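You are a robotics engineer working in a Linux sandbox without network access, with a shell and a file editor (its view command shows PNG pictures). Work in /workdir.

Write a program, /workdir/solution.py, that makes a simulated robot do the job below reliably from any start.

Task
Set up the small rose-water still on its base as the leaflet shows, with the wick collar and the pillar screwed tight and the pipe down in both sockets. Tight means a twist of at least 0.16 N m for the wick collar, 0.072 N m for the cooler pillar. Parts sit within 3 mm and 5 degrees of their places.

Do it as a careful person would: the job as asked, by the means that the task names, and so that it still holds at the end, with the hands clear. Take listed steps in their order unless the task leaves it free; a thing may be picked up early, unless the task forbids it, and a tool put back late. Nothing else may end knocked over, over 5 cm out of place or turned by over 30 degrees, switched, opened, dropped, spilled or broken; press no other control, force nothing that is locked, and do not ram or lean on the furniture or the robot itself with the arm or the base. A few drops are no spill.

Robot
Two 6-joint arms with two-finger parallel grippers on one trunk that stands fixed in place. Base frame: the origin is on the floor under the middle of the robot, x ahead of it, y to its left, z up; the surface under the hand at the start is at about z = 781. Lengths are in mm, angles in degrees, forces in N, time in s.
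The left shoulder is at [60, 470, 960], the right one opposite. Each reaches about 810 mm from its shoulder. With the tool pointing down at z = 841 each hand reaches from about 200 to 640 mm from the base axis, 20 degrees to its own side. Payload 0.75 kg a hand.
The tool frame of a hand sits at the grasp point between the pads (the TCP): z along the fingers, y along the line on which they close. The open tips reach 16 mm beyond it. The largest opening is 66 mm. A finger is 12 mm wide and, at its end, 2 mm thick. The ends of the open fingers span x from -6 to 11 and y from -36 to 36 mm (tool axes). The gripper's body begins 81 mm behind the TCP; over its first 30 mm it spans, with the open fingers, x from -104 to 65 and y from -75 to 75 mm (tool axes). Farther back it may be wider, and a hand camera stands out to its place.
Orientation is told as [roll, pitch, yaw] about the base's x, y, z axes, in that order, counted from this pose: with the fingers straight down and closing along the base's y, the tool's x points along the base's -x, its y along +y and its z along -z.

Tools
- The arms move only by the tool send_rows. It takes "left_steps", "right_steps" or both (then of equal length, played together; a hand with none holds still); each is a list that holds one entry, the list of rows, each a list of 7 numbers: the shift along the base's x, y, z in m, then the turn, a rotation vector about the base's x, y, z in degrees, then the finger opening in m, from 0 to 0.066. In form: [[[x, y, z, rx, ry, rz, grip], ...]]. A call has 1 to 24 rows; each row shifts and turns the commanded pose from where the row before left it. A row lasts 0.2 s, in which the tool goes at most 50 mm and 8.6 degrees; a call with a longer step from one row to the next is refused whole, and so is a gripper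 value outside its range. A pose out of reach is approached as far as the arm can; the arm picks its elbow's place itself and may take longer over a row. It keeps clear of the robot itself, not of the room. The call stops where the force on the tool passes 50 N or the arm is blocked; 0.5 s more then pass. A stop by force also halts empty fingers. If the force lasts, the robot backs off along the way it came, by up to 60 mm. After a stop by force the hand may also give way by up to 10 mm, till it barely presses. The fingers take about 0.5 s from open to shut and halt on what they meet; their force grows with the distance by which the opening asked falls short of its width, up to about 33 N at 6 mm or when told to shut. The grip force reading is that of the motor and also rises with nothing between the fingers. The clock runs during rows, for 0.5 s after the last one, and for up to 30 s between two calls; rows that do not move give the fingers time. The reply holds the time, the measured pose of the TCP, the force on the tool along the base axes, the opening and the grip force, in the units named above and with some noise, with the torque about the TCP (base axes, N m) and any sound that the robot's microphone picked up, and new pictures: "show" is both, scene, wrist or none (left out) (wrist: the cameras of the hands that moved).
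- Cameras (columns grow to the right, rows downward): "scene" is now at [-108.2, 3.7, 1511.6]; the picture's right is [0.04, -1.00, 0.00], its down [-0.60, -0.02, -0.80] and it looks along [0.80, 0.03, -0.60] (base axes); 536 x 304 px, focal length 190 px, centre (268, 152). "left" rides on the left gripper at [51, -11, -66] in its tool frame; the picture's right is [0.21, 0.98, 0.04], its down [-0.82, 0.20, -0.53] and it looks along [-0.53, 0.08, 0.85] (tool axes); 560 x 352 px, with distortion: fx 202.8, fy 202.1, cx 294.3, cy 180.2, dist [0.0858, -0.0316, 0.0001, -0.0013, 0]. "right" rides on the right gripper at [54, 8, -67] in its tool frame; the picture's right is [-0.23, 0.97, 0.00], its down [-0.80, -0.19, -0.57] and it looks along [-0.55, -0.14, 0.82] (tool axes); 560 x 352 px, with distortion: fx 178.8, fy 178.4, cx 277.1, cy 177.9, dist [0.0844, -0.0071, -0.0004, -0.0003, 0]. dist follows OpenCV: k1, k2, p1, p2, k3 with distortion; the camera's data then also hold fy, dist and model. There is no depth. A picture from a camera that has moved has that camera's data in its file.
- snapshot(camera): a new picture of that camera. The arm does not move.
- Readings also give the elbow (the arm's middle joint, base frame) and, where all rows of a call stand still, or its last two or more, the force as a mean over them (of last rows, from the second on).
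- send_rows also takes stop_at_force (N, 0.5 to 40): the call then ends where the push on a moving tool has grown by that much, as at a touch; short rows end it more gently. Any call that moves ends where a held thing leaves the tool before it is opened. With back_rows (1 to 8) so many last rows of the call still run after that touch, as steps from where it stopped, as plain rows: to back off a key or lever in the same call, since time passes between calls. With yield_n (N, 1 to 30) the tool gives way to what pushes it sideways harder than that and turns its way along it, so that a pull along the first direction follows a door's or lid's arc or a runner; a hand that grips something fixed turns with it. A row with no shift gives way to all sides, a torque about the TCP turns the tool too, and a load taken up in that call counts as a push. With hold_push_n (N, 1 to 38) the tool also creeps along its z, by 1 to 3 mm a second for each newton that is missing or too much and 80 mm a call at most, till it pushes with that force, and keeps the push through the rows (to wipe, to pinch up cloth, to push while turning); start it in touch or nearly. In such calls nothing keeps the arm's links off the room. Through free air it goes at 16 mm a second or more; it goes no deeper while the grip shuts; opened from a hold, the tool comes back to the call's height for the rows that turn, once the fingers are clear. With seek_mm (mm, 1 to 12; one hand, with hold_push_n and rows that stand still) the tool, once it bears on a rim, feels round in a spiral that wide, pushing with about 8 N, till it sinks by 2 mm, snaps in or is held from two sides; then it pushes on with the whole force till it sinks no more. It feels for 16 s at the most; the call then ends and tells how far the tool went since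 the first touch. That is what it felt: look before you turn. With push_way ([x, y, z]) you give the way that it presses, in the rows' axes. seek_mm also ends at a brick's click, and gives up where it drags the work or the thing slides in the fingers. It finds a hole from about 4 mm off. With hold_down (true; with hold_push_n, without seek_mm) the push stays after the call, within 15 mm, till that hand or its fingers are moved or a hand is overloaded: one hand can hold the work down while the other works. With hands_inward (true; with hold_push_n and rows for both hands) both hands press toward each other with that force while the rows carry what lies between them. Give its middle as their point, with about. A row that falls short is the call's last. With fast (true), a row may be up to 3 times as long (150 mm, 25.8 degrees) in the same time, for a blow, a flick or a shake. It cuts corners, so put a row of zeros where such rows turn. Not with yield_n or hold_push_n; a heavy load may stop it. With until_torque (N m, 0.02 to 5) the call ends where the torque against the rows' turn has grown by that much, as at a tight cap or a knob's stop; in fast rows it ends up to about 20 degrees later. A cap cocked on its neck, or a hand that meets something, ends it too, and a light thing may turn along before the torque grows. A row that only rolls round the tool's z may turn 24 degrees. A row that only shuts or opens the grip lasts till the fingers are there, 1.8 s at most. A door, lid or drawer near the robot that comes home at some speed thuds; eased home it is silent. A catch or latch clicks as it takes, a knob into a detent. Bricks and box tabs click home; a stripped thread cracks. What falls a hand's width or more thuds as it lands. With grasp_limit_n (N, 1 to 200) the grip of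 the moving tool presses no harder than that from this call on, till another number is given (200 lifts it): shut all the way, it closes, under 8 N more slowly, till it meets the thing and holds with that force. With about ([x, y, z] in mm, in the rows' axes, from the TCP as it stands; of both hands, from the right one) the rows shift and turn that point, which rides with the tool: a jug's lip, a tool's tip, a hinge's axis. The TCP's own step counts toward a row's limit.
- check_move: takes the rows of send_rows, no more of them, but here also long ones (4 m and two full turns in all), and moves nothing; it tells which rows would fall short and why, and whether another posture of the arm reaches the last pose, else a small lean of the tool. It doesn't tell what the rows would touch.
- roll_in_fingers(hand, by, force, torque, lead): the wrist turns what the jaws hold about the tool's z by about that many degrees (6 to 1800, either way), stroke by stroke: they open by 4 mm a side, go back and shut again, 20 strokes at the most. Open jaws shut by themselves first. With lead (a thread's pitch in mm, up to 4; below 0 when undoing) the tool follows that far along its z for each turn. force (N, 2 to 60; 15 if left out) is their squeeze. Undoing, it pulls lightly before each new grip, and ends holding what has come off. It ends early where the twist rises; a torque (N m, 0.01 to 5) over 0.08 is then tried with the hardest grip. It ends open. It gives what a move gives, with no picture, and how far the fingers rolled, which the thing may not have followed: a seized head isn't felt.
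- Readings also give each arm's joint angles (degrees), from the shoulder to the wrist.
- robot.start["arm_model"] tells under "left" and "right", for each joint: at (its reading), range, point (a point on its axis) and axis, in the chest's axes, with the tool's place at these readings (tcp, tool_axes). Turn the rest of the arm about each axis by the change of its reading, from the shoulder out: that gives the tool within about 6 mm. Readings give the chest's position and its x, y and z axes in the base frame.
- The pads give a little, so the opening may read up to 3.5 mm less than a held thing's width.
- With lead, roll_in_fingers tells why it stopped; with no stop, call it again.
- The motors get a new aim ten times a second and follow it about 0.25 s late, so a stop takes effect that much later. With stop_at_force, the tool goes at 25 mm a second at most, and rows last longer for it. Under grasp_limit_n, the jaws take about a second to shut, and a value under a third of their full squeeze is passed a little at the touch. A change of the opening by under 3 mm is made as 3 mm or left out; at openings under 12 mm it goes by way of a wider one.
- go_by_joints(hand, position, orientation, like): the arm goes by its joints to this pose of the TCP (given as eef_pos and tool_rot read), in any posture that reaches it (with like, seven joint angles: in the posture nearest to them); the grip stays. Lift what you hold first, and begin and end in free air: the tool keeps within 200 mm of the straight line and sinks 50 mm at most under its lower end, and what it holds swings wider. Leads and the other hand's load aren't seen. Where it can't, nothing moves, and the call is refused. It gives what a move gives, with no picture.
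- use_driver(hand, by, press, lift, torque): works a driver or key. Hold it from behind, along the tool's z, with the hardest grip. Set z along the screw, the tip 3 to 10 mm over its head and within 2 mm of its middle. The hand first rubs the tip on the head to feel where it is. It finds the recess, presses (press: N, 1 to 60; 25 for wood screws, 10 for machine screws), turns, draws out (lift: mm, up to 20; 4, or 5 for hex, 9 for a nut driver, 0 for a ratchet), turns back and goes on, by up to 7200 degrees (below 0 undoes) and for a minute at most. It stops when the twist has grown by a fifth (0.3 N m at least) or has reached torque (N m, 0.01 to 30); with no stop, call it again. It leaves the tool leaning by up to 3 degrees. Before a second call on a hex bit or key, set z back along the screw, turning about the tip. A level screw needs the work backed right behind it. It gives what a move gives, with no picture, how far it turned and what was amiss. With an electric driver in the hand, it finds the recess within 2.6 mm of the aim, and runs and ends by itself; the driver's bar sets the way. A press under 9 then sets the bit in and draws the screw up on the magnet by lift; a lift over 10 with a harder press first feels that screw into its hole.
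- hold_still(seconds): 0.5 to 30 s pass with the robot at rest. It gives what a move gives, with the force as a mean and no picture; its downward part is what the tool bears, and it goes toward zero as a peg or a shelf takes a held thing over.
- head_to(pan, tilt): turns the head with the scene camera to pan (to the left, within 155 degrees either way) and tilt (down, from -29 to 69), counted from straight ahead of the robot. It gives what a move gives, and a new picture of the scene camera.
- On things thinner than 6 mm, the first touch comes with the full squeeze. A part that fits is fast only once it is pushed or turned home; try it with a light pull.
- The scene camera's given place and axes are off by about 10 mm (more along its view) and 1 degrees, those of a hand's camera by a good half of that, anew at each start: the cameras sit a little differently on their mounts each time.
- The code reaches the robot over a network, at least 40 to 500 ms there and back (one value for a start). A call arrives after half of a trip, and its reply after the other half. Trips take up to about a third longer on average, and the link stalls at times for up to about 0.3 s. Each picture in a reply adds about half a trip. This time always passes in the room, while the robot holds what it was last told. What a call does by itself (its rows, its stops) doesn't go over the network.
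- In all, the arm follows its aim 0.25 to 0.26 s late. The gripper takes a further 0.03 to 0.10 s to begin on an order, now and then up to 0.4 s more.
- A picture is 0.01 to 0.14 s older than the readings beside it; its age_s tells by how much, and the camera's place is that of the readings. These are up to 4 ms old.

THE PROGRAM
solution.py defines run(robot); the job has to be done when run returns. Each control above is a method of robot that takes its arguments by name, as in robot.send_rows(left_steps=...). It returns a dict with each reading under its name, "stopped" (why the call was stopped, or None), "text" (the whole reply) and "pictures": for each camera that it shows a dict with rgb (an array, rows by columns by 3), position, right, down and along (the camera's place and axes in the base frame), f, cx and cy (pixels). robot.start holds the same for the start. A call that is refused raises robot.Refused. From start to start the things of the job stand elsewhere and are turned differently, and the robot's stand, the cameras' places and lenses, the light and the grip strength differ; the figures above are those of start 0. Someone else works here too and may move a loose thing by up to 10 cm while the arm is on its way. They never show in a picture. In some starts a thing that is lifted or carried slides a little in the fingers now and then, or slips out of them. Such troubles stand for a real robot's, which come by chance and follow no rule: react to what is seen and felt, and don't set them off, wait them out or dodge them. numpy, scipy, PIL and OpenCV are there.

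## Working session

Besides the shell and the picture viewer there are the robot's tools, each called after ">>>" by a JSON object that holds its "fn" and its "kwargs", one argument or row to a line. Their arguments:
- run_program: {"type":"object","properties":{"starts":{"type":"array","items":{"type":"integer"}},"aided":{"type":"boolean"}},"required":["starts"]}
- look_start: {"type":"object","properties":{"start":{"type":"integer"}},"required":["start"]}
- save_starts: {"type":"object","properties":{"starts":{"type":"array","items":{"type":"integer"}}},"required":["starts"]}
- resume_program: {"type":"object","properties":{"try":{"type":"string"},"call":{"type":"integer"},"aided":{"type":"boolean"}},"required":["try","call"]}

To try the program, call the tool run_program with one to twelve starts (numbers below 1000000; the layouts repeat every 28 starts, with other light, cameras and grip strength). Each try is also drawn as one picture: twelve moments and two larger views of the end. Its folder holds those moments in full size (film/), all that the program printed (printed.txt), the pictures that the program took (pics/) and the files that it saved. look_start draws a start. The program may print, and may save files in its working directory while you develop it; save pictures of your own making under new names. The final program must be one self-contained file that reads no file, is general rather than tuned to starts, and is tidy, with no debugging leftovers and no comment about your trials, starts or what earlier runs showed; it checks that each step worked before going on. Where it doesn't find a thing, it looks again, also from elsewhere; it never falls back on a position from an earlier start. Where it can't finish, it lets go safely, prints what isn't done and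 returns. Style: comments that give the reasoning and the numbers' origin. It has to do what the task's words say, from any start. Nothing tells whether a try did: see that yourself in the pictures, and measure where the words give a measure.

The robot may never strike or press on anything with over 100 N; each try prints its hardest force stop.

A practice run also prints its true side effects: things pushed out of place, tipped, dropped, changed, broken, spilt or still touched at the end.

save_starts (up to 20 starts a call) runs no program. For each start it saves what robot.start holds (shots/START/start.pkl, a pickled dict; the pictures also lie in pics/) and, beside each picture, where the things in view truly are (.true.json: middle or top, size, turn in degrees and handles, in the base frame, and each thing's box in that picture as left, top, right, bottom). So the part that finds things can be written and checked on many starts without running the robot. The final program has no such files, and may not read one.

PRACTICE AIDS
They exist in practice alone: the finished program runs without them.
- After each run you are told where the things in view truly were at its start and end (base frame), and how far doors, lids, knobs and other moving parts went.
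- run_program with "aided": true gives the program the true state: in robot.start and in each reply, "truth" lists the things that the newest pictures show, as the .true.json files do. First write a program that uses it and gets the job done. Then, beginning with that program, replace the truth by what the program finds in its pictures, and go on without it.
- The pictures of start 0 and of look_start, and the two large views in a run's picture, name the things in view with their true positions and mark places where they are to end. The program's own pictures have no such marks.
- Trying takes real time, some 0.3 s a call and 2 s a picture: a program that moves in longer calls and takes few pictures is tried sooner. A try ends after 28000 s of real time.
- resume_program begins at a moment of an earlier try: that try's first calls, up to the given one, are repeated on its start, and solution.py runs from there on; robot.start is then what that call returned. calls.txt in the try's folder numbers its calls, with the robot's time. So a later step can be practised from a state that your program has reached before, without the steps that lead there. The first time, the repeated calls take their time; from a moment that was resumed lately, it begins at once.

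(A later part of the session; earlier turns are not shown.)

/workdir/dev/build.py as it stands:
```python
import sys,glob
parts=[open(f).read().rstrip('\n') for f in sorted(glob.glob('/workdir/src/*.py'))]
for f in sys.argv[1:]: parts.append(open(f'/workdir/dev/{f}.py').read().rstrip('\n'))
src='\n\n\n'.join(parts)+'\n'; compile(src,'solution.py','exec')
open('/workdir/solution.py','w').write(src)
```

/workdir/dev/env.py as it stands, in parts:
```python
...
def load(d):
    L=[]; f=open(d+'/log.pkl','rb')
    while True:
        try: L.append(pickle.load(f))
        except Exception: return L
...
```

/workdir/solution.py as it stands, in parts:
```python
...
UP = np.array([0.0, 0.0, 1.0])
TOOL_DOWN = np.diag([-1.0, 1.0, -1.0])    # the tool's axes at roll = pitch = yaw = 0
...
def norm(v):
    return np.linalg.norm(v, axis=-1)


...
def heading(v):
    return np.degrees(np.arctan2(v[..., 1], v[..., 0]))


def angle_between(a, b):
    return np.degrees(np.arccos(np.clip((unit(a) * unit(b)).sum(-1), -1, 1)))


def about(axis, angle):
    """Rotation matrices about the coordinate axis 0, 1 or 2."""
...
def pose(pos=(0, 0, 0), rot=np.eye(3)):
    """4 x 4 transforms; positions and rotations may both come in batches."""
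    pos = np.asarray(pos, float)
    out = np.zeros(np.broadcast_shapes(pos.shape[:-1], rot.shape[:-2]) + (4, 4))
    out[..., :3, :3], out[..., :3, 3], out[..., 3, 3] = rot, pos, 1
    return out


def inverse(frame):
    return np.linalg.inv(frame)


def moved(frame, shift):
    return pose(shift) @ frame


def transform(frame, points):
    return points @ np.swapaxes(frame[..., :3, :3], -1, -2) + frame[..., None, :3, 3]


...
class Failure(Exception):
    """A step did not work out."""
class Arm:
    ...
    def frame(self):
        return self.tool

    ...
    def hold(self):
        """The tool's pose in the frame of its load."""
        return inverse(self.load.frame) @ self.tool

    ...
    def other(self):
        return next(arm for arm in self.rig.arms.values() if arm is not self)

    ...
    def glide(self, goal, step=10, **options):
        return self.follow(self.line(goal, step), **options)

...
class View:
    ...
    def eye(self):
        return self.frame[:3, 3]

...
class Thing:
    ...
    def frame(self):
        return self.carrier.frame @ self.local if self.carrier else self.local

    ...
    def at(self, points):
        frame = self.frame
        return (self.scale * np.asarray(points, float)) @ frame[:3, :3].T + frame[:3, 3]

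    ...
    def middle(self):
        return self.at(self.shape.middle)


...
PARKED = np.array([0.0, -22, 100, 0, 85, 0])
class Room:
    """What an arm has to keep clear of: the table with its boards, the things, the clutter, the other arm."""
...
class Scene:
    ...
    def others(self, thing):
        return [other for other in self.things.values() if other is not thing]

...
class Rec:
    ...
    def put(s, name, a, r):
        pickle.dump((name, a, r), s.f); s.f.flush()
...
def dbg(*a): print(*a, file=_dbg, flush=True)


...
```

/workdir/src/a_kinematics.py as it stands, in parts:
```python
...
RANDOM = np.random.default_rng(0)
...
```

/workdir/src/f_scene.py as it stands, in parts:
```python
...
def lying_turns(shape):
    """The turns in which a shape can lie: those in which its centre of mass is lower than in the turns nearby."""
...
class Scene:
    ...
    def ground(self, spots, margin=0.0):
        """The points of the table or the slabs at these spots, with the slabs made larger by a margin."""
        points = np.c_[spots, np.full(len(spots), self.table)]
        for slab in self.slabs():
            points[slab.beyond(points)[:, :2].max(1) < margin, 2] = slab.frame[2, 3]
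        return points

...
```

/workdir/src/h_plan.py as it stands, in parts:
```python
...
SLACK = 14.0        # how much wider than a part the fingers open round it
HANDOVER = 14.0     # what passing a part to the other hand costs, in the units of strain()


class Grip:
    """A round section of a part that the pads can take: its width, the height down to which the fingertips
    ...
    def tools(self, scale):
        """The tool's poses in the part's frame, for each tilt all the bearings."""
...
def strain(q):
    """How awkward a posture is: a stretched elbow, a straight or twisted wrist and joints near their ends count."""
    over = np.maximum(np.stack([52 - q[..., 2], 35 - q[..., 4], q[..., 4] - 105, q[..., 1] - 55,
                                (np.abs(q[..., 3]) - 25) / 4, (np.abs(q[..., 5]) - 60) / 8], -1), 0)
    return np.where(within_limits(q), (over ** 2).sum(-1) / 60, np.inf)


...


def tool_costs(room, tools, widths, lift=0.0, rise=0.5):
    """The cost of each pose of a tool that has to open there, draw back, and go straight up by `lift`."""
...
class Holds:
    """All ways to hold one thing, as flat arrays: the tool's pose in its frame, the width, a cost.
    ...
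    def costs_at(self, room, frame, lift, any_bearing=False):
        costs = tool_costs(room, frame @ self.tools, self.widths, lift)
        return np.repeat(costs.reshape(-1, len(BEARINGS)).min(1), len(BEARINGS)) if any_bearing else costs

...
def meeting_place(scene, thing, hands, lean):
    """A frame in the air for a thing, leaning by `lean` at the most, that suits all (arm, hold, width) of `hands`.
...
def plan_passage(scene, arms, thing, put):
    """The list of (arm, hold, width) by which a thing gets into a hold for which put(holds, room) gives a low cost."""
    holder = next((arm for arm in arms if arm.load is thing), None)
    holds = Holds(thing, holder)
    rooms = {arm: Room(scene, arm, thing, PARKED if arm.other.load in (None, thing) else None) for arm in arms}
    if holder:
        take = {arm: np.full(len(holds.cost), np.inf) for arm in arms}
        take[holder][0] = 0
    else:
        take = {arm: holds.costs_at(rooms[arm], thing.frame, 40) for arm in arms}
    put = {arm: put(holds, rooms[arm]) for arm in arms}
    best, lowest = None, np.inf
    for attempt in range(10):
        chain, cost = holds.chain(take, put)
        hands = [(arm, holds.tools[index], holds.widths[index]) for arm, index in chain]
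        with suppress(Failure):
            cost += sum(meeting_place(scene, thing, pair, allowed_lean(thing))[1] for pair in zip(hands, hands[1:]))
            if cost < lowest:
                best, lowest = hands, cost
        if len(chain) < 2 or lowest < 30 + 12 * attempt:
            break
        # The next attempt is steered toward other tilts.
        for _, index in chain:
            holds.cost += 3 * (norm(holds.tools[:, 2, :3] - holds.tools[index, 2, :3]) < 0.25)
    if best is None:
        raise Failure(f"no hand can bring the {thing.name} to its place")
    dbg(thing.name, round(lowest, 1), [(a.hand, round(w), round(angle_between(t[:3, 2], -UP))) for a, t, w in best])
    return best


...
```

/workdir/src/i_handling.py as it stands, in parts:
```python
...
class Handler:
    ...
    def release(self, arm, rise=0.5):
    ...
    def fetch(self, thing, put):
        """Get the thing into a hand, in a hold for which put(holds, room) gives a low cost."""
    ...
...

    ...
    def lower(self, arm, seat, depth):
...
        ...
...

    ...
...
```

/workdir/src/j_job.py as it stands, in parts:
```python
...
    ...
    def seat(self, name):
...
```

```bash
                                  arm.tool[:3, :3])
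            dbg("   inhand", thing.name, round(share, 2), round(length), difference(thing.local, before).round(1))
            if share > SURE:
                break
            thing.local = before

    def reach(self, arm, thing, hold, width, rise):
        """Put the open fingers round a thing."""
        arm.opening = min(width + SLACK + 6, FULL_OPENING)
        self.travel(arm, stand_off(thing.frame @ hold, rise=rise))
        view = self.rig.snapshot(arm.hand)
        if isinstance(thing.carrier, Thing):
            self.check(thing.root, view)
        self.check(thing, view)
        arm.opening = min(width + SLACK, FULL_OPENING)
        arm.glide(stand_off(thing.frame @ hold, 28, rise))
        self.check(thing, self.rig.snapshot(arm.hand))
        for distance in (16, 8, 3, 0, 0, 0):
            arm.glide(stand_off(thing.frame @ hold, distance, rise), 4)
            if norm(difference(arm.tool, thing.frame @ hold)[:3]) < 1.5:
                break
        dbg("   approach", difference(arm.tool, thing.frame @ hold).round(1), arm.reading("contact_force"))

    def shut(self, arm, thing, width):
        arm.grip(0)
        dbg("   grip", arm.gap, round(width, 1), arm.reading("grip_force"))
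        if not 0.6 * width < arm.gap < width + 4:
            raise Failure(f"the fingers have missed the {thing.name}")

    def grasp(self, arm, thing, hold, width, rise=0.5):
        self.reach(arm, thing, hold, width, rise)
        self.shut(arm, thing, width)
        thing.ride_on(arm)
        thing.local[1, 3] -= (thing.local @ hold)[1, 3]       # the pads centre it
        arm.load, arm.load_width = thing, arm.gap

    def release(self, arm, rise=0.5):
        if arm.load:
            arm.glide(arm.tool, focus=None)        # a strained arm would spring as it lets go
            if arm.load.carrier is arm:
                arm.load.ride_on(None)
        arm.load = None
        arm.grip(max(arm.opening, arm.gap + SLACK * (arm.opening == 0)))
        arm.glide(stand_off(arm.tool, rise=rise), 6, focus=None)

    def fetch(self, thing, put):
        """Get the thing into a hand, in a hold for which put(holds, room) gives a low cost."""
        hands = plan_passage(self.scene, self.arms, thing, put)
        arm, hold, width = hands[0]
        self.park(arm.other)
        if not arm.load:
            lift = 40 + SEATS[thing.name].depth / 2 * (self.scene.misfit(thing.name)[0] < 10)
            self.grasp(arm, thing, hold, width)
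            arm.glide(moved(arm.tool, lift * UP), 5, focus=None)
            self.check_load(arm, self.rig.snapshot(arm.hand))
        for arm, hold, width in hands[1:]:
            giver = arm.other
            frame, _ = meeting_place(self.scene, thing, [(giver, giver.hold, giver.gap), (arm, hold, width)],
                                     allowed_lean(thing))
            self.carry(giver, frame)
            self.grasp(arm, thing, hold, width, rise=0)
            self.release(giver, rise=0)
            self.park(giver)
            self.check_load(arm, self.rig.snapshot(arm.hand))
        return arm

    def carry(self, arm, frame):
        self.travel(arm, frame @ arm.hold)
        self.check_load(arm, self.rig.snapshot(arm.hand))

    def sight_seat(self, arm):
        """One picture shows both the load and its seat, so the arm's own errors drop out."""
        scene, name, view = self.scene, arm.load.name, self.rig.snapshot(arm.hand)
        self.check_load(arm, view)
        parent = scene.things[SEATS[name].parent]
        self.check(parent.root, view)
        for bearer in (scene.things["head"], scene.things["drum"]) if name == "pipe" else (parent,):
            if bearer is not parent.root:
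                before = bearer.frame  # dbg
                fit(bearer, [view], [1, 1, 0.3, 0, 0, 0, 0], scene.others(bearer))
                dbg("   bearer", bearer.name, difference(bearer.frame, before).round(1))

    def lower(self, arm, seat, depth):
        """Line the load up just above the mouth of its seat and let it down. Returns how high it stays."""
        thing, lead = arm.load, self.scene.scale * SEATS[arm.load.name].lead
        focus = transform(thing.local, lead[None])[0]

        def go_to(height):
            arm.glide(seat @ pose(height * UP) @ arm.hold, 2.5, focus=focus)

        def off():
            return transform(inverse(seat) @ thing.frame, lead[None])[0] - lead

        for height in (8, 5, 3.5, 2.5, 2, 2, 1.5, 1.5):
            go_to(min(depth + height, off()[2]))
            dbg("   above", height, (off() - depth * UP).round(1), angle_between(thing.frame[:3, 2], seat[:3, 2]).round(1), arm.reading("contact_force"))
            if off()[2] < depth + 3.5 and norm(off()[:2]) < 0.7:
                break
        truth(self, arm)  # dbg
        # The trim adds up what each step falls short, so a hindered load is pressed by some 4 N more each time.
        trim, stalls = arm.trim, 0
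        for _ in range(60):
            before = off()[2]
            go_to(before - (1.5 if stalls else np.clip(before / 3, 2, 2.5 if before > depth - 3 else 6)))
            stalls = stalls + 1 if before - off()[2] < 0.5 else 0
            dbg("   down", off().round(1), arm.reading("contact_force"))
            if before < 2.5 or off()[2] < 0.5 or stalls > (1 if arm.reading("contact_force")[2] > 9 else 5):
                break
        arm.trim = trim
        return off()[2]

    def insert(self, arm, bearing):
        """Put the load into its seat, turned by `bearing`; a screwed part goes as far as the start of its thread."""
        scene, thing, seat = self.scene, arm.load, SEATS[arm.load.name]
        depth = scene.scale * (seat.depth - seat.thread)

        def above(height, aside=(0, 0)):
            return scene.seat(thing.name) @ pose([*aside, scene.scale * seat.thread + height], about(2, bearing))

        self.travel(arm, above(depth + 45) @ arm.hold)
        self.sight_seat(arm)
        for aside in ((0, 0), (0, 0), (1.2, 0), (-0.6, 1), (-0.6, -1)):
            for _ in range(3):
                goal = above(depth + 14) @ arm.hold
                arm.glide(goal, 7)
                self.sight_seat(arm)
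                if norm(difference(above(depth + 14) @ arm.hold, goal)) < 4:
                    break
            # A part that is well in slides the rest of the way when it is let go.
            if self.lower(arm, above(0, aside), depth) < max(3.0, depth - 8):
                return
        raise Failure(f"the {thing.name} does not go into its seat")

    def verify(self, thing, view):
        """See that a part which has been let go stands in its seat. Returns its height over that."""
        scene, seat = self.scene, SEATS[thing.name]
        height = np.clip(scene.misfit(thing.name)[1], 0, seat.thread)
        thing.ride_on(scene.things[seat.parent])
        thing.frame = scene.seat(thing.name) @ pose(height * UP)
        self.check(thing.root, view)
        yaw = 0 if thing.shape.round else 2
        spread = [0.3, 0.3, 2, 1, 1, 0] if seat.thread else [1, 1, 1, 1.5, 1.5, yaw]
        share, length = match(thing, [view], spread, [4, 4, 10, 8, 8, 3 * yaw], scene.others(thing), seat.lead,
                              thing.frame[:3, :3])
        dbg("   verify", thing.name, round(share, 2), round(length), np.round(scene.misfit(thing.name), 1))
        truth(self, None, thing)  # dbg
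        if not scene.settle(thing.name) or (share < 0.7 * SURE and length > 60):
            thing.ride_on(None)
            raise Failure(f"the {thing.name} does not sit right")
        return scene.misfit(thing.name)[1]

    def place(self, thing):
        """Bring a part to its seat from wherever it is. Returns the hand, which still holds it."""
        seat, lift = self.scene.seat(thing.name), self.scene.scale * SEATS[thing.name].depth + 45
        bearings = np.arange(0.0, 360, 5) if thing.shape.round else np.zeros(1)
        for _ in range(3):       # if the part has turned in the fingers, it may have to change hands again
            arm = self.fetch(thing, lambda holds, room: holds.costs_at(room, seat, lift, thing.shape.round))
            costs = tool_costs(Room(self.scene, arm), seat @ pose(rot=about(2, bearings)) @ arm.hold, arm.gap, lift)
            if np.isfinite(costs).any():
                self.insert(arm, bearings[costs.argmin()])
                return arm
        raise Failure(f"the {thing.name} cannot be brought over its seat")

    def twist(self, arm, thing, angle):
        """Turn the hand clockwise about a part, following its thread down. Returns the torque against it at the end."""
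        frame = thing.frame
        start = inverse(frame) @ true_tool(arm.hand, arm.errors, arm.wanted)
        angles = np.linspace(0, -angle, int(angle / 8) + 2)[1:]
        arm.follow(arm.joints_for(frame @ swung(start, angles, SEATS[thing.name].pitch)), None)
        lever = (arm.tool[:3, 3] - frame[:3, 3]) / 1000
        return (arm.reading("ft_torque") + np.cross(lever, arm.reading("contact_force"))) @ frame[:3, 2]

    def swing_back(self, arm, thing, hold, width, first, last):
        """Open the fingers and bring them round a part from one angle to another."""
        arm.opening = width + SLACK
        angles = np.r_[first, first, np.linspace(first, last, int(abs(last - first) / 8) + 2)]
        arm.follow(arm.joints_for(thing.frame @ swung(hold, angles)), None)
        if thing.root.name == "base":       # it slides easily
            fit(thing.root, [self.rig.snapshot(arm.hand)], [2, 2, 0, 0, 0, 1.5, 0], self.scene.others(thing.root))
        goal = thing.frame @ swung(hold, last)
        for _ in range(4):
            arm.glide(goal)
            if norm(difference(arm.tool, goal)[:3] @ thing.frame[:3, :3] * [1, 1, 0.5]) < 1.3:
                break

    def set_down(self, arm):
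        """Put the load on a free spot, upright if that can be done."""
        scene, thing, room, count = self.scene, arm.load, Room(self.scene, arm), 3000
        stances = np.array([np.eye(3)] * (thing.name not in HOLE_DEPTHS) + lying_turns(thing.shape))
        rots = about(2, RANDOM.uniform(0, 360, count)) @ stances[RANDOM.integers(len(stances), size=count)]
        spots = RANDOM.uniform([scene.front + 20, -450], [scene.front + 350, 450], (count, 2))
        low, high = (scene.ground(spots, side * thing.shape.radius) for side in (-1, 1))
        edges = (thing.scale * (thing.shape.edge[::5] - thing.shape.middle)) @ np.swapaxes(rots, 1, 2)
        middles = high - edges[..., 2].min(1)[:, None] * UP
        frames = pose(middles, rots) @ pose(-thing.scale * thing.shape.middle)
        free = (low[:, 2] == high[:, 2]) & (room.trees[0][0].query(middles)[0] > thing.shape.radius + 20)
        costs = np.where(free, tool_costs(room, frames @ arm.hold, arm.gap, 45) + 40 * (1 - rots[:, 2, 2]), np.inf)
        if not np.isfinite(costs).any():
            raise Failure(f"there is no room to set the {thing.name} down")
        self.carry(arm, moved(frames[costs.argmin()], 45 * UP))
        for height in (20, 10, 5, 2, 0, -1):
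            arm.glide(moved(frames[costs.argmin()], height * UP) @ arm.hold, 4)
        self.release(arm)
E
cat > src/j_job.py <<'E'
# ======================================================================================
# The job
# ======================================================================================

# Postures high over the table from which a hand's camera sees its half of it. They turn every joint, so
# that the calibration can tell the joints' errors apart, and they keep the two arms clear of each other.
SURVEY = np.array([[39, 24, 55, 18, 108, 85], [4, -26, 121, 36, 70, 49], [-12, -21, 129, 52, 67, 20],
                   [68, -24, 126, -38, 69, 116], [63, 10, 96, -50, 73, 91], [64, -8, 97, -17, 83, 36],
                   [58, -2, 101, -27, 63, 30], [35, 40, 30, -3, 111, -19], [-3, 27, 58, -1, 111, -94],
                   [-18, 0, 100, 20, 68, -104], [-10, -25, 110, 10, 85, -20]], float)
TRIES = 6       # for each step


class Job(Handler):
    def __init__(self, robot):
        super().__init__(Rig(robot), Scene())
        self.turned, self.tight = {}, set()      # degrees by screwed part, and those that are tight
        self.burner_tried = False

    def explore(self):
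        """Look over the table with both hands, calibrate the arms from those pictures, and find the things."""
        views = []
        for attempt in range(3):
            for q in SURVEY + attempt * np.array([-3, -2, -2, 0, 0, 15]):
                self.rig.play({arm: arm.aims(arm.sweep(q)) for arm in self.arms}, rest=1, show="wrist")
                views += self.rig.views()
            self.rig.call("head_to", pan=0, tilt=48)
            errors, landmarks, sightings = calibrate(views + self.rig.views())
            keep(self, views, errors, landmarks, sightings)  # dbg
            for arm in self.arms:
                arm.errors = errors[arm.hand]
                arm.anchor(PARKED)
            try:
                self.scene.explore(views, landmarks)
                return
            except Failure as failure:
                print(f"Looking again: {failure}.")
        raise Failure("the kit is not to be seen")

    def take_stock(self):
        """Look over the table anew with the empty hands, and find whatever is not where it was thought to be."""
        scene, views = self.scene, []
        for arm in (arm for arm in self.arms if not arm.load):
            arm.opening = FULL_OPENING
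            postures = SURVEY + RANDOM.uniform(-1, 1, SURVEY.shape) * [8, 3, 3, 8, 5, 25]
            for q in postures[Room(scene, arm).clearance(postures, tool_balls(FULL_OPENING), 40) > 35]:
                with suppress(Failure):
                    self.travel(arm, q)
                    views.append(self.rig.snapshot(arm.hand))
            self.park(arm)
        scene.review(views, self.arms)

    def recover(self, set_down):
        """After a mishap: draw the hands back, and put their loads down if asked."""
        for arm in self.arms:
            if arm.load and not arm.still_holds and arm.load.carrier is arm:
                arm.load.ride_on(None)
                self.scene.lost.add(arm.load)
            if arm.load and arm.load.carrier is not arm:
                arm.load = None
        for arm in sorted(self.arms, key=lambda arm: bool(arm.load)):
            if np.abs(arm.q - PARKED).max() < 5:
                continue
            with suppress(Failure):
                if arm.load:
                    arm.glide(moved(arm.tool, 40 * UP), 5, focus=None)
                    self.check_load(arm, self.rig.snapshot(arm.hand))
                else:
                    self.release(arm, 0 if arm.other.load else 0.5)
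            if arm.load and set_down:
                self.set_down(arm)
            self.park(arm)

    def hold_up_burner(self):
        """The burner spins freely in its well, and a second hand has no room beside the first one there. So for
        the screwing one hand holds it up by the side of its tank. Returns the other hand."""
        burner, collar = self.scene.things["burner"], self.scene.things["collar"]
        holder = next((arm for arm in self.arms if arm.load is burner and arm.hold[2, 2] > -0.1), None)
        if not holder or not (collar.goes_with(burner) or holder.other.load):
            holder = max(self.arms, key=lambda arm: norm(collar.middle - shoulder(arm.hand)))
        if holder.load is not burner and holder.other.load is collar:
            self.set_down(holder.other)
        self.fetch(burner, hold_like(holder, 40, 105))
        axial = pose((33 * burner.scale + 18) * UP, about(2, heading(holder.hold[:3, 2])) @ TOOL_DOWN)
        hands = [(holder.other, tool, 30) for tool in swung(axial, np.array([90.0, 180, -90]))]
        self.carry(holder, meeting_place(self.scene, burner, [(holder, holder.hold, holder.gap), *hands], 30)[0])
        return holder.other

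    def seat_collar(self):
        collar, burner = self.scene.things["collar"], self.scene.things["burner"]
        if collar.frame[2, 2] < 0.7 and not collar.carrier:       # turning it over takes both hands
            for arm in (arm for arm in self.arms if arm.load):
                self.seat(arm.load.name)
            self.set_down(self.fetch(collar, hold_like(None, 20, 20)))
        arm = self.hold_up_burner()
        self.fetch(collar, hold_like(arm, 20, 0))
        tools = self.scene.seat("collar") @ swung(moved(arm.hold, 5 * UP), BEARINGS)
        prices, spans = best_stroke(tool_costs(Room(self.scene, arm), tools, arm.gap, rise=0))
        if not np.isfinite(prices).any():
            raise Failure("the collar cannot be brought over the burner")
        self.insert(arm, BEARINGS[prices.argmin()])
        # The first stroke is made before letting go, so that the thread holds the collar.
        collar.ride_on(burner)
        self.twist(arm, collar, spans[prices.argmin()])
        self.turned["collar"] = spans[prices.argmin()]
        self.release(arm, rise=0)
        return arm

    def seat(self, name):
        thing = self.scene.things[name]
        if thing in self.scene.lost:
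            raise Failure(f"the {name} is nowhere to be seen")
        self.turned[name] = 0
        self.tight.discard(name)
        if name == "collar":
            arm = self.seat_collar()
        else:
            for arm in (arm for arm in self.arms if arm.load not in (None, thing)):
                self.set_down(arm)
            arm = self.place(thing)
            self.release(arm)
        self.verify(thing, self.rig.snapshot(arm.hand))
        self.burner_tried = True

    def tighten(self, name):
        """Screw a part down stroke by stroke, till the twist that is asked for shows twice. The pads slip soon
        after that, and so they spare the thread."""
        thing, seat = self.scene.things[name], SEATS[name]
        arms, rise = self.arms, 0.5
        if name == "collar":
            holder = thing.carrier.carrier
            arms, rise = [holder.other if holder in self.arms and holder.hold[2, 2] > -0.1 else self.hold_up_burner()], 0
        arm, hold, width, span = plan_strokes(self.scene, arms, thing, rise)
        self.park(arm.other)
        self.reach(arm, thing, hold, width, rise)
        # The torque reading holds the joints' friction. A stroke with open fingers, and the early strokes, tell how much.
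        idle, firm = [self.twist(arm, thing, span)], 0
        due = 360 * seat.thread / seat.pitch
        last = max(1.5 * due, self.turned[name] + due / 2)
        while firm < 2 and self.turned[name] < last:
            # Near the seat the strokes begin later, but all end in the same posture, with the same friction.
            angle = np.clip(due + 60 - self.turned[name], min(70, span), span)
            self.swing_back(arm, thing, hold, width, -span, angle - span)
            self.shut(arm, thing, width)
            torque = self.twist(arm, thing, angle)
            sunk = min(angle, max(due - self.turned[name], 0)) * seat.pitch / 360
            thing.frame = thing.frame @ pose(-sunk * UP)
            self.turned[name] += angle
            dbg("   stroke", round(self.turned[name]), round(torque, 3), round(torque - np.median(idle), 3), arm.reading("contact_force"))
            truth(self, arm, thing)  # dbg
            firm = firm + 1 if torque - np.median(idle) > seat.torque else 0
            if self.turned[name] < 0.85 * due:
                idle.append(torque)
                firm = 0
        self.release(arm, rise)
        height = self.verify(thing, self.rig.snapshot(arm.hand))
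        if firm < 2 or height > 2.5:
            raise Failure(f"the {name} has not come down tight")
        self.tight.add(name)

    def open_steps(self):
        """What is still to do, in the leaflet's order."""
        steps = []
        for name, seat in SEATS.items():
            if not self.scene.things or not self.scene.seated(name):
                steps.append((self.seat, name))
            if seat.thread and name not in self.tight:
                steps.append((self.tighten, name))
        if self.burner_tried:       # it is out of its well while the collar is screwed on
            steps.sort(key=lambda step: step[1] != "collar")
        return steps

    def work(self):
        self.explore()
        failures, troubled = Counter(), False
        while steps := self.open_steps():
            step, name = steps[0]
            try:
                mark(self, "recover" if troubled else step.__name__, name)  # dbg
                if troubled:
                    self.recover(set_down=failures[name] > 2 or all(arm.load for arm in self.arms))
                    self.take_stock()
                else:
                    step(name)
                troubled = False
            except Failure as failure:
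                failures[name] += 1
                dbg("FAIL", name, failure, self.rig.robot.n)
                if failures[name] >= TRIES:
                    raise
                print(f"Starting over with the {name}: {failure}.")
                troubled = True


def run(robot):
    robot = Rec(robot)  # dbg
    job = Job(robot)
    try:
        job.work()
        for arm in job.arms:
            job.park(arm)
        print("The still is set up.")
    except Failure as failure:
        with suppress(Failure):
            if job.scene.front is not None:
                job.recover(set_down=True)
        print(f"Stopped: {failure}. Not done: "
              + (", ".join(f"{step.__name__} the {name}" for step, name in job.open_steps()) or "park the arms") + ".")
    report(job)  # dbg
E
python3 - <<'E'
p='/workdir/src/h_plan.py'; s=open(p).read()
s=s.replace('''def swung(tool, pivot, angles, pitch=0.0):
    """The tool's poses as it screws about an upright axis."""
    return pose(pivot + np.multiply.outer(angles, UP) * pitch / 360, about(2, angles)) @ pose(-pivot) @ tool
''','''def swung(hold, angles, pitch=0.0):
    """The tool's poses in a part's frame as it screws about the part's axis."""
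    return pose(np.multiply.outer(angles, UP) * pitch / 360, about(2, angles)) @ hold
''').replace("swung(holder.hold, np.zeros(3), BEARINGS)","swung(holder.hold, BEARINGS)")
s+='''

def plan_strokes(scene, arms, thing, rise):
    """The arm, the hold at which its strokes begin, the width there, and the length of a stroke."""
    holds, plans = Holds(thing), []
    for arm in arms:
        room = Room(scene, arm, thing, None if arm.other.load else PARKED)
        costs = np.maximum(*(tool_costs(room, thing.frame @ pose(-sunk * UP) @ holds.tools, holds.widths, rise=rise)
                             for sunk in (0, max(scene.misfit(thing.name)[1], 0))))
        # In the air the part can be turned to the hand, which then only has to roll.
        prices, spans = best_stroke(costs + holds.cost * (1 if rise else 20))
        index = prices.argmin()
        plans.append((prices[index], arm, holds.tools[index], holds.widths[index], spans[index]))
    price, *plan = min(plans, key=lambda plan: plan[0])
    dbg("  strokes", round(price, 1), plan[0].hand, angle_between(plan[1][:3, 2], -UP).round(), plan[1][2, 3].round(), plan[3])
    if not np.isfinite(price):
        raise Failure(f"no hand has room to turn the {thing.name}")
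    return plan


def hold_like(arm, width, tilt):
    """Costs for plan_passage() that ask for this arm (or any), a section of at least this width, and about this tilt."""
    return lambda holds, room: np.where((arm in (None, room.arm)) & (holds.widths > width),
                                        (angle_between(holds.tools[:, :3, 2], -UP) - tilt) ** 2 / 40, np.inf)
'''
open(p,'w').write(s)
p='/workdir/src/e_fit.py'; s=open(p).read()
s=s.replace('''    def at(self, points):''','''    @property
    def root(self):
        """The lowest thing of the stack that this one is part of."""
        return self.carrier.root if isinstance(self.carrier, Thing) else self

    def at(self, points):''')
open(p,'w').write(s)
p='/workdir/src/f_scene.py'; s=open(p).read()
s+='''
    def review(self, views, arms):
        """Check all things that no hand has against new pictures, and search for those that are gone."""
        things = [thing for thing in self.things.values() if thing.carrier not in arms]
        for thing in (thing for thing in things if thing.root not in self.lost):
            before, lean, yaw = thing.frame, 0 if thing.name == "base" else 2, 0 if thing.shape.round else 3
            spread = np.array([2, 2, 2, lean, lean, yaw])
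            share, length = match(thing, views, spread, 5 * spread, self.others(thing), axes=before[:3, :3])
            dbg("   review", thing.name, round(share, 2), round(length), difference(thing.frame, before).round(1))
            # A part inside or under others shows too little to be judged, and it cannot have left.
            covered = thing.name in COVERS and self.seated(COVERS[thing.name])
            if length < 150 or covered or share < SURE:
                thing.frame = before
                if length >= 150 and not covered:
                    self.lost.add(thing)
            elif thing.name != "base":
                self.settle(thing.name)
        for thing in (thing for thing in things if thing in self.lost):
            thing.ride_on(None)
            self.find(thing, views)
            if thing not in self.lost and thing.name != "base":
                self.settle(thing.name)
        if self.things["base"] in self.lost:
            raise Failure("the base is nowhere to be seen")
'''
s=s.replace('''HOLE_DEPTHS = {''','''COVERS = {"burner": "ring", "collar": "ring", "ring": "pot", "basket": "head", "pillar": "drum"}
HOLE_DEPTHS = {''')
open(p,'w').write(s)
E
cat > dev/rec.py <<'E'
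# ---- dev only: recorder
import pickle, time, sys, os, glob
np.set_printoptions(linewidth=200, suppress=True, precision=2)
exec(open('/workdir/dev/tr.py').read())
class Rec:
    def __init__(s, robot):
        s.r = robot; s.start = robot.start; s.Refused = robot.Refused
        s.f = open('log.pkl', 'wb'); s.n = 0; s.put('start', {}, robot.start)
        s.truth = {}; s.see(robot.start)
    def see(s, r):
        for t in r.get('truth') or []: s.truth[t['name']] = t
        if 'ound' in r.get('text', ''):
            for l in r['text'].split('\n'):
                if 'sound' in l.lower(): dbg('SOUND', s.n, l[:150])
    def put(s, name, a, r):
        pickle.dump((name, a, r), s.f); s.f.flush()
    def __getattr__(s, name):
        def f(**a):
            r = getattr(s.r, name)(**a); s.n += 1; s.put(name, a, r); s.see(r); return r
        return f
_dbg = open('dbg.txt', 'w')
def dbg(*a): print(*a, file=_dbg, flush=True)
def keep(job, views, errors, landmarks, sightings):
    pickle.dump((errors, landmarks, sightings, [v.frame for v in views]), open('cal2.pkl', 'wb')); dbg('sightings', sightings.astype(int))
def truth(job, arm, thing=None):
    T = job.rig.robot.truth
    if not T: return
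    thing = thing or arm.load
    if arm and (arm.load or job.turned[thing.name] > 1000 or job.turned[thing.name] < 300): job.rig.call('snapshot', camera=arm.hand)
    dbg('     TRUE', job.rig.robot.n, true_off(thing.name, T))
def mark(job, what, name):
    pickle.dump(pack(job), open(f'st_{job.rig.robot.n:04d}.pkl', 'wb')); dbg('==', what, name, 'call', job.rig.robot.n, 't', job.rig.reply['time_s'])
def report(job):
    mark(job, 'end', ''); r = job.rig.robot
    if r.truth:
        r.snapshot(camera='scene')
        for n in SEATS: dbg('FINAL', true_off(n, r.truth))
def _explore(job, plain=Job.explore):
    r = job.rig.robot
    if r.start['time_s'] < 1: return plain(job)
    for f in sorted(glob.glob('/workdir/runs/*/st_*.pkl'))[::-1]:
        S = pickle.load(open(f, 'rb'))
        if abs(S['t'] - r.start['time_s']) < 20 and all(norm(np.array(S['p'][h]) - r.start[h + '_eef_pos']) < 8 for h in HANDS) and S['start'] == os.getcwd().split('start')[-1]: break
    else: raise Exception('no state')
    dbg('resumed', f); unpack(job, S); r.n = int(f[-8:-4]); r.truth = {**S['truth'], **r.truth} if r.truth or 'truth' in r.start else {}
Job.explore = _explore
E
cat >> dev/tr.py <<'E'
def true_off(n,T):
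    p=SEATS[n].parent if n=='collar' else 'base'
    if TN[n] not in T or TN[p] not in T: return n+' ?'
    t,b=T[TN[n]],T[TN[p]]; s=T['still base']['size'][0]/318
    if n=='collar':
        return f"{n} dist-seat {norm(np.subtract(t['centre'],b['centre']))-s*(26.3+12.75-17.5):.1f} yaw {wrap(t['yaw']-b['yaw']):.0f} tilt {t['tilt']:.0f}/{b['tilt']:.0f}"
    at=np.zeros(3); k=n
    while k!='base': at+=SEATS[k].place; k=SEATS[k].parent
    B=tthing('base',T); d=(np.array(t['centre'])-B.at(at+SHAPES[n].middle))@B.frame[:3,:3]
    return f"{n} {d.round(1)} yaw {wrap(t['yaw']-b['yaw']):.0f} tilt {t['tilt']:.0f} base {b['centre'][0]:.0f},{b['centre'][1]:.0f},{b['yaw']:.0f}"
def pack(job):
    rig,sc=job.rig,job.scene; nm=lambda c: c and (c.name if isinstance(c,Thing) else c.hand)
    S=dict(t=rig.reply['time_s'],p={h:rig.reply[h+'_eef_pos'] for h in HANDS},start=os.getcwd().split('start')[-1],truth=rig.robot.truth,reply={k:v for k,v in rig.reply.items() if k!='pictures'},
      scene={k:v for k,v in sc.__dict__.items() if k not in('things','lost','boards')},things={n:(t.frame,t.scale,nm(t.carrier)) for n,t in sc.things.items()},lost=[t.name for t in sc.lost],boards=[(b.frame,b.half) for b in sc.boards],
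      job={k:v for k,v in job.__dict__.items() if k not in('rig','scene','arms')},rng=RANDOM.bit_generator.state)
    for h,a in rig.arms.items(): S[h]={k:(nm(v) if k=='load' else v) for k,v in a.__dict__.items() if k!='rig'}
    return S
def unpack(job,S):
    rig,sc=job.rig,job.scene; sc.__dict__.update(S['scene']); job.__dict__.update(S['job']); sc.things={n:Thing(n,*v[:2]) for n,v in S['things'].items()}
    sc.lost={sc.things[n] for n in S['lost']}; sc.boards=[Slab(*b) for b in S['boards']]; RANDOM.bit_generator.state=S['rng']
    for h,a in rig.arms.items(): a.__dict__.update(S[h]); a.load=sc.things.get(a.load)
    for n,t in sc.things.items(): t.ride_on({**sc.things,**rig.arms}.get(S['things'][n][2]))
E
python3 - <<'E'
p='/workdir/dev/env.py'; s=open(p).read()
s=s[:s.index("def state(")]+'''def rdir(d): return sorted(glob.glob(f'/workdir/runs/{d.replace("s","*_start")}'))[-1]
def state(d,n=None):
    d=rdir(d); f=sorted(glob.glob(d+'/st_*.pkl'))[-1] if n is None else f'{d}/st_{n:04d}.pkl'; S=pickle.load(open(f,'rb'))
    class Rb: start=S['reply']; truth=S['truth']
    job=Job(Rb); unpack(job,S); return job
'''
open(p,'w').write(s)
E
cat >> dev/feas3.py <<'E'
if __name__=='__main__':
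  for s in map(int,sys.argv[1:]):
    rig,sc=world(s); out=[]; t0=time.time(); arms=list(rig.arms.values()); sc.clutter=np.zeros((1,3))
    env.dbg=lambda *a: None if 'meet' in a[0] else out.append(f'| str {a[1]} {a[2][0]}{a[3]:.0f}/{a[5]:.0f}' if 'strokes' in a[0] else f'| {a[0][:3]} {a[1]:.0f} '+'>'.join(f'{h[0]}{w}/{t}' for h,w,t in a[2]))
    def place(t):
        seat=sc.seat(t.name); ch=plan_passage(sc,arms,t,lambda h,r:h.costs_at(r,seat,SEATS[t.name].depth+45,t.shape.round))
        if len(ch)==1 and float(out[-1].split()[2])<15: out.pop()
    for n in SEATS:
        if n not in sc.things: sc.things[n]=Thing(n,sc.seat(n),sc.scale); out.append('| ?'); continue
        t=sc.things[n]; b=sc.things['burner']
        try:
          if n=='collar':
            holder=max(arms,key=lambda a:norm(t.middle-shoulder(a.hand))); _,hold,w=plan_passage(sc,arms,b,hold_like(holder,40,105))[-1]
            axial=pose((33*b.scale+18)*UP,about(2,heading(hold[:3,2]))@TOOL_DOWN)
            F,c=meeting_place(sc,b,[(holder,hold,w)]+[(holder.other,x,30) for x in swung(axial,np.array([90.,180,-90]))],30); out.append(f'M{c:.0f}')
            b.ride_on(None); b.frame=F; holder.tool=F@hold; holder.q=holder.joints_for(holder.tool); b.ride_on(holder); holder.load=b; rig.reply[holder.hand+'_finger_gap']=w
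            plan_passage(sc,arms,t,hold_like(holder.other,20,0)); t.frame=sc.seat(n)@pose(6*UP); t.ride_on(b); plan_strokes(sc,[holder.other],t,0); place(b)
          else: place(t)
          if n=='pillar': t.frame=sc.seat(n); plan_strokes(sc,arms,t,.5)
        except Failure as e: out.append('| '+str(e).upper())
        for a in arms: a.load=None; a.q=PARKED
        for x in (b,t): x.ride_on(sc.things[SEATS[x.name].parent]); x.frame=sc.seat(x.name)
    print(f'{s:2d}',' '.join(out),round(time.time()-t0),'s',flush=True)
E
cd dev; (timeout 560 python3 feas3.py $(seq 0 2 27) > o1.txt 2>&1 & timeout 560 python3 feas3.py $(seq 1 2 27) > o2.txt 2>&1; wait); cat o1.txt o2.txt
```

```text
 0 | bur 30 r29/40>l51/105 M8 | col 2 r29/0 | str 9.6 r0/190 | bur 24 l51/105>r29/20 | str 16.2 r35/100 13 s
 2 | NO HAND CAN BRING THE BURNER TO ITS PLACE | bur 27 l28/15>r49/105 M10 | col 3 l28/0 | str 9.5 l5/200 | bur 24 r49/105>l28/15 | rin 31 r4/40>l4/40 | NO HAND CAN BRING THE BASKET TO ITS PLACE | NO HAND CAN BRING THE HEAD TO ITS PLACE | pil 38 l16/55>r16/70 | str inf l0/20 | NO HAND HAS ROOM TO TURN THE PILLAR | bot 32 l39/70>r21/55 18 s
 4 | bur 28 l28/40>r49/105 M9 | col 4 l28/0 | str 9.4 l5/210 | bur 24 r49/105>l28/25 | pil 28 l16/75>r16/45 | str 8.0 r0/240 | bot 32 l39/70>r21/35 | dru 32 l21/55>r55/65 16 s
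 6 | bur 36 r27/50>l48/105 M8 | col 4 r27/0 | str 9.6 r5/210 | bur 28 l48/105>r27/50 | str 16.5 r40/110 11 s
 8 | bur 33 r28/45>l49/105 M9 | col 4 r28/0 | str 9.4 r5/200 | bur 27 l49/105>r28/45 | str 14.6 r35/110 15 s
10 | bur 72 l29/30>r51/80>l51/100 M9 | col 2 r29/0 | str 9.4 r5/210 | bur 67 l51/100>r51/80>l29/45 | str 19.4 l40/90 | pip 20 r18/71 45 s
12 | bur 29 r30/45>l52/105 M9 | col 3 r30/0 | str 9.5 r5/210 | bur 29 l52/105>r30/45 | str 22.8 r50/80 10 s
14 | bur 75 l28/35>r49/80>l49/100 M7 | col 3 r28/0 | str 9.8 r0/190 | bur 74 l49/100>r49/80>l28/25 | str 29.3 l40/80 | pip 18 r17/66 46 s
16 | bur 17 r29/50 | bur 27 l29/20>r51/105 M9 | col 2 l29/0 | str 9.4 l5/200 | bur 25 r51/105>l29/20 | bas 17 r11/60 | pil 16 l17/75 | str 21.5 r50/90 | dru 30 l22/65>r57/55 11 s
18 | bur 27 r29/30>l50/105 M9 | col 3 r29/0 | str 9.6 r0/200 | bur 23 l50/105>r29/15 | str 7.3 l0/240 | bot 34 r40/65>l21/55 | fun 56 r42/20>l42/90 | dru 34 r56/60>l21/55 | pip 40 r17/57>l17/56 24 s
20 | bur 79 l28/25>r49/80>l49/100 M9 | col 4 r28/0 | str 9.5 r5/200 | bur 75 l49/100>r49/80>l28/50 | str 49.4 r60/40 | pip 16 r17/66 47 s
22 | bur 30 r28/45>l49/105 M8 | col 4 r28/0 | str 9.4 r5/200 | bur 27 l49/105>r28/45 | str 19.0 r45/100 10 s
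24 | bur 25 l29/20>r51/105 M8 | col 2 l29/0 | str 9.4 l5/200 | bur 24 r51/105>l29/20 | str 12.1 r35/140 | dru 31 l22/35>r57/90 13 s
26 | bur 37 r28/55>l49/105 M9 | col 3 r28/0 | str 9.7 r5/220 | bur 35 l49/105>r28/55 | str 19.3 r45/90 11 s
 1 | bur 27 r28/30>l48/105 M8 | col 4 r28/0 | str 9.5 r5/220 | bur 24 l48/105>r28/30 | str 18.1 r40/90 13 s
 3 | bur 80 l29/15>r50/80>l50/100 M8 | col 2 r29/0 | str 9.4 r5/210 | bur 71 l50/100>r50/80>l29/20 | str 20.4 r45/90 | fun 17 r41/25 52 s
 5 | bur 72 l30/15>r52/80>l52/100 M8 | col 3 r30/0 | str 9.4 r5/220 | bur 70 l52/100>r52/80>l30/45 | str 21.2 r45/90 43 s
 7 | bur 32 r29/55>l51/105 M10 | col 2 r29/0 | str 9.7 r5/210 | bur 27 l51/105>r29/40 | str 16.9 r40/100 12 s
 9 | bur 37 r28/50>l48/105 M11 | col 0 r28/0 | str 10.2 r0/210 | bur 31 l48/105>r28/55 | str 36.1 r55/50 10 s
11 | bur 26 r28/30>l49/105 M8 | col 4 r28/0 | str 9.5 r5/200 | bur 25 l49/105>r28/30 | str 17.3 r45/110 14 s
13 | bur 83 l29/25>r51/80>l51/100 M9 | col 3 r29/0 | str 9.8 r0/210 | bur 68 l51/100>r51/80>l29/40 | str 46.6 l50/40 | pip 38 r18/51>l18/57 48 s
15 | bur 32 r29/45>l52/105 M9 | col 3 r29/0 | str 9.4 r5/200 | bur 28 l52/105>r29/45 | str 19.5 r45/90 13 s
17 | ? | pil 29 l17/80>r17/40 | str 12.8 r35/130 | NO HAND CAN BRING THE FUNNEL TO ITS PLACE | dru 32 l22/40>r57/80 11 s
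19 | bur 28 r29/40>l50/105 M9 | col 3 r29/0 | str 9.7 r5/210 | bur 27 l50/105>r29/40 | str 26.8 r55/80 11 s
21 | bur 28 l30/40>r52/105 M10 | col 3 l30/0 | str 9.1 l5/210 | bur 25 r52/105>l30/20 | pil 30 l17/50>r17/70 | str 11.2 r30/150 | bot 33 l42/70>r22/50 | dru 32 l22/40>r58/80 | pip 36 l18/75>r18/46 19 s
23 | bur 33 r28/55>l49/105 M10 | col 3 r28/0 | str 9.6 r5/220 | bur 28 l49/105>r28/40 | str 14.3 r40/120 11 s
25 | bur 35 r29/55>l50/105 M10 | col 2 r29/0 | str 9.8 r5/220 | bur 31 l50/105>r29/55 | str 26.2 r50/70 12 s
27 | bur 35 r29/50>l50/105 M8 | col 3 r29/0 | str 9.5 r5/200 | bur 29 l50/105>r29/50 | str 19.4 r45/90 12 s
```

```bash
cd /workdir && python3 - <<'E'
p='/workdir/src/h_plan.py'; s=open(p).read()
s+='''

def direct_cost(scene, arm, thing, put):
    """What it costs one arm to take a thing with a hold that also serves put()."""
    holds, room = Holds(thing), Room(scene, arm, thing, PARKED)
    return (holds.cost + holds.costs_at(room, thing.frame, 40) + put(holds, room)).min()


def hold_for(frame, lift):
    """Costs for plan_passage() that ask for a hold with which the thing can be let down into this frame."""
    return lambda holds, room: holds.costs_at(room, frame, lift, holds.thing.shape.round)


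def resting_places(scene, thing):
    """Frames in which a thing can rest clear of the others, and their costs. Upright and between the arms is best."""
    count, size = 6000, thing.scale * thing.shape.radius
    stances = np.array([np.eye(3)] * 4 * (thing.name not in HOLE_DEPTHS) + lying_turns(thing.shape))
    rots = about(2, RANDOM.uniform(0, 360, count)) @ stances[RANDOM.integers(len(stances), size=count)]
    spots = RANDOM.normal(BETWEEN, [60, 120], (count, 2))
    low, high = (scene.ground(spots, side * size) for side in (-1, 1))
    middles = high - (thing.scale * (thing.shape.edge[::5] - thing.shape.middle) @ rots[:, 2].T).min(0)[:, None] * UP
    skins = cKDTree(np.vstack([scene.clutter] + [other.at(other.shape.skin[::5]) for other in scene.others(thing)]))
    free = (low[:, 2] == high[:, 2]) & (skins.query(middles)[0] > size + 15) & (spots[:, 0] > scene.front + 20)
    costs = 40 * (rots[:, 2, 2] < 0.99) + norm(spots - BETWEEN) / 5
    return (pose(middles, rots) @ pose(-thing.scale * thing.shape.middle))[free], costs[free]
'''
s=s.replace('''in the units of strain()
''','''in the units of strain()
RELAY = 28.0        # and what it costs to stand it on the table for the other hand
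BETWEEN = np.array([420.0, 0.0])      # a spot that both hands reach with ease
''')
s=s.replace('''        if len(chain) < 2 or lowest < 30 + 12 * attempt:
            break''','''        if len(chain) < 2 or lowest < 45 + 20 * attempt:
            break''')
open(p,'w').write(s)

p='/workdir/src/i_handling.py'; s=open(p).read()
old=s[s.index("    def set_down("):]
s=s.replace(old,'''    def set_down(self, arm):
        """Put the load on a free spot."""
        frames, costs = resting_places(self.scene, arm.load)
        costs += tool_costs(Room(self.scene, arm), frames @ arm.hold, arm.gap, 45)
        if not np.isfinite(costs).any():
            raise Failure(f"there is no room to set the {arm.load.name} down")
        self.carry(arm, moved(frames[costs.argmin()], 45 * UP))
        self.lower(arm, frames[costs.argmin()], 10, UP)
        self.release(arm)

    def relay(self, thing):
        """Stand a part upright where both hands reach it."""
        frames, costs = resting_places(self.scene, thing)
        self.set_down(self.fetch(thing, hold_for(frames[costs.argmin()], 45)))
''')
s=s.replace('''        for _ in range(3):       # if the part has turned in the fingers, it may have to change hands again
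            arm = self.fetch(thing, lambda holds, room: holds.costs_at(room, seat, lift, thing.shape.round))
''','''        if (thing.name not in HOLE_DEPTHS and not thing.carrier and norm(thing.middle[:2] - BETWEEN) > 150
                and min(direct_cost(self.scene, arm, thing, hold_for(seat, lift)) for arm in self.arms) > RELAY):
            self.relay(thing)
        for _ in range(3):       # if the part has turned in the fingers, it may have to change hands again
            arm = self.fetch(thing, hold_for(seat, lift))
''')
s=s.replace('''    def lower(self, arm, seat, depth):
        """Line the load up just above the mouth of its seat and let it down. Returns how high it stays."""''','''    def lower(self, arm, seat, depth, axis):
        """Line the load up just above the mouth of its seat and let it down. Returns how high it stays."""''')
s=s.replace('''            arm.glide(seat @ pose(height * UP) @ arm.hold, 2.5, focus=focus)

        def off():
            return transform(inverse(seat) @ thing.frame, lead[None])[0] - lead
''','''            arm.glide(moved(seat, height * axis) @ arm.hold, 2.5, focus=focus)

        def off():
            """How far the load is beside the seat's axis, and how high along it."""
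            shift = (thing.frame - seat)[:3] @ [*lead, 1]
            return norm(np.cross(shift, axis)), shift @ axis
''').replace("off()[2]","off()[1]").replace("norm(off()[:2]) < 0.7","off()[0] < 0.7").replace("(off() - depth * UP).round(1)","np.round(np.subtract(off(), [0, depth]), 1)").replace("off().round(1)","np.round(off(), 1)")
s=s.replace("self.lower(arm, above(0, aside), depth) <","self.lower(arm, above(0, aside), depth, above(0)[:3, 2]) <")
open(p,'w').write(s)

p='/workdir/src/j_job.py'; s=open(p).read()
old=s[s.index("    def hold_up_burner("):s.index('''        self.fetch(collar, hold_like(arm, 20, 0))''')]
s=s.replace(old,'''    @property
    def burner_holder(self):
        """The hand that has the burner by the side of its tank, if any."""
        return next((arm for arm in self.arms if arm.load is self.scene.things["burner"] and arm.hold[2, 2] > 0), None)

    def hold_up_burner(self, holder):
        """The burner spins freely in its well, and two hands have no room there. So it is held up for the screwing."""
        burner = self.scene.things["burner"]
        holder = self.burner_holder or self.fetch(burner, hold_like(holder, 40, 105))
        axial = pose((33 * burner.scale + 18) * UP, about(2, heading(holder.hold[:3, 2])) @ TOOL_DOWN)
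        hands = [(holder.other, tool, 30) for tool in swung(axial, np.array([90.0, 180, -90]))]
        self.carry(holder, meeting_place(self.scene, burner, [(holder, holder.hold, holder.gap), *hands], 30)[0])
        return holder

    def seat_collar(self):
        scene, collar, burner = self.scene, self.scene.things["collar"], self.scene.things["burner"]
        holder = self.burner_holder
        for arm in (arm for arm in self.arms if arm.load and not holder):
            self.set_down(arm)
        costs = {arm: 0 if arm.load is collar else direct_cost(scene, arm, collar, hold_like(arm, 20, 0, 100))
                 for arm in self.arms}
        if holder and costs[holder.other] > RELAY:
            self.seat("burner")
        # The hand that screws is also the one that lifts the burner out and puts it back.
        arm = holder.other if holder else min(self.arms, key=lambda arm: min(costs[arm], RELAY) + direct_cost(
            scene, arm, burner, hold_like(arm, 20, 0, 400)))
        if costs[arm] > RELAY:
            self.relay(collar)
        if not arm.load:
            self.hold_up_burner(arm.other)
''')
s=s.replace('''            holder = thing.carrier.carrier
            arms, rise = [holder.other if holder in self.arms and holder.hold[2, 2] > -0.1 else self.hold_up_burner()], 0
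''','''            arms, rise = [(self.burner_holder or self.hold_up_burner(None)).other], 0
''')
s=s.replace("hold_like(holder, 40, 105)","hold_like(holder, 50, 105)").replace("hold_like(arm, 20,","hold_like(arm, 29,")
open(p,'w').write(s)
p='/workdir/src/h_plan.py'; s=open(p).read()
old=s[s.index("def hold_like("):s.index("def direct_cost")]
s=s.replace(old,'''def hold_like(arm, width, tilt, leeway=40):
    """Costs for plan_passage() that ask for this arm (or any), a section of about this width, and about this tilt."""
    return lambda holds, room: np.where((arm in (None, room.arm)) & (np.abs(holds.widths - width) < 12),
                                        (angle_between(holds.tools[:, :3, 2], -UP) - tilt) ** 2 / leeway, np.inf)


''')
open(p,'w').write(s)
E
python3 dev/build.py rec && python3 -m pyflakes solution.py 2>&1 | head
```

```text
python3.13: No module named pyflakes
```

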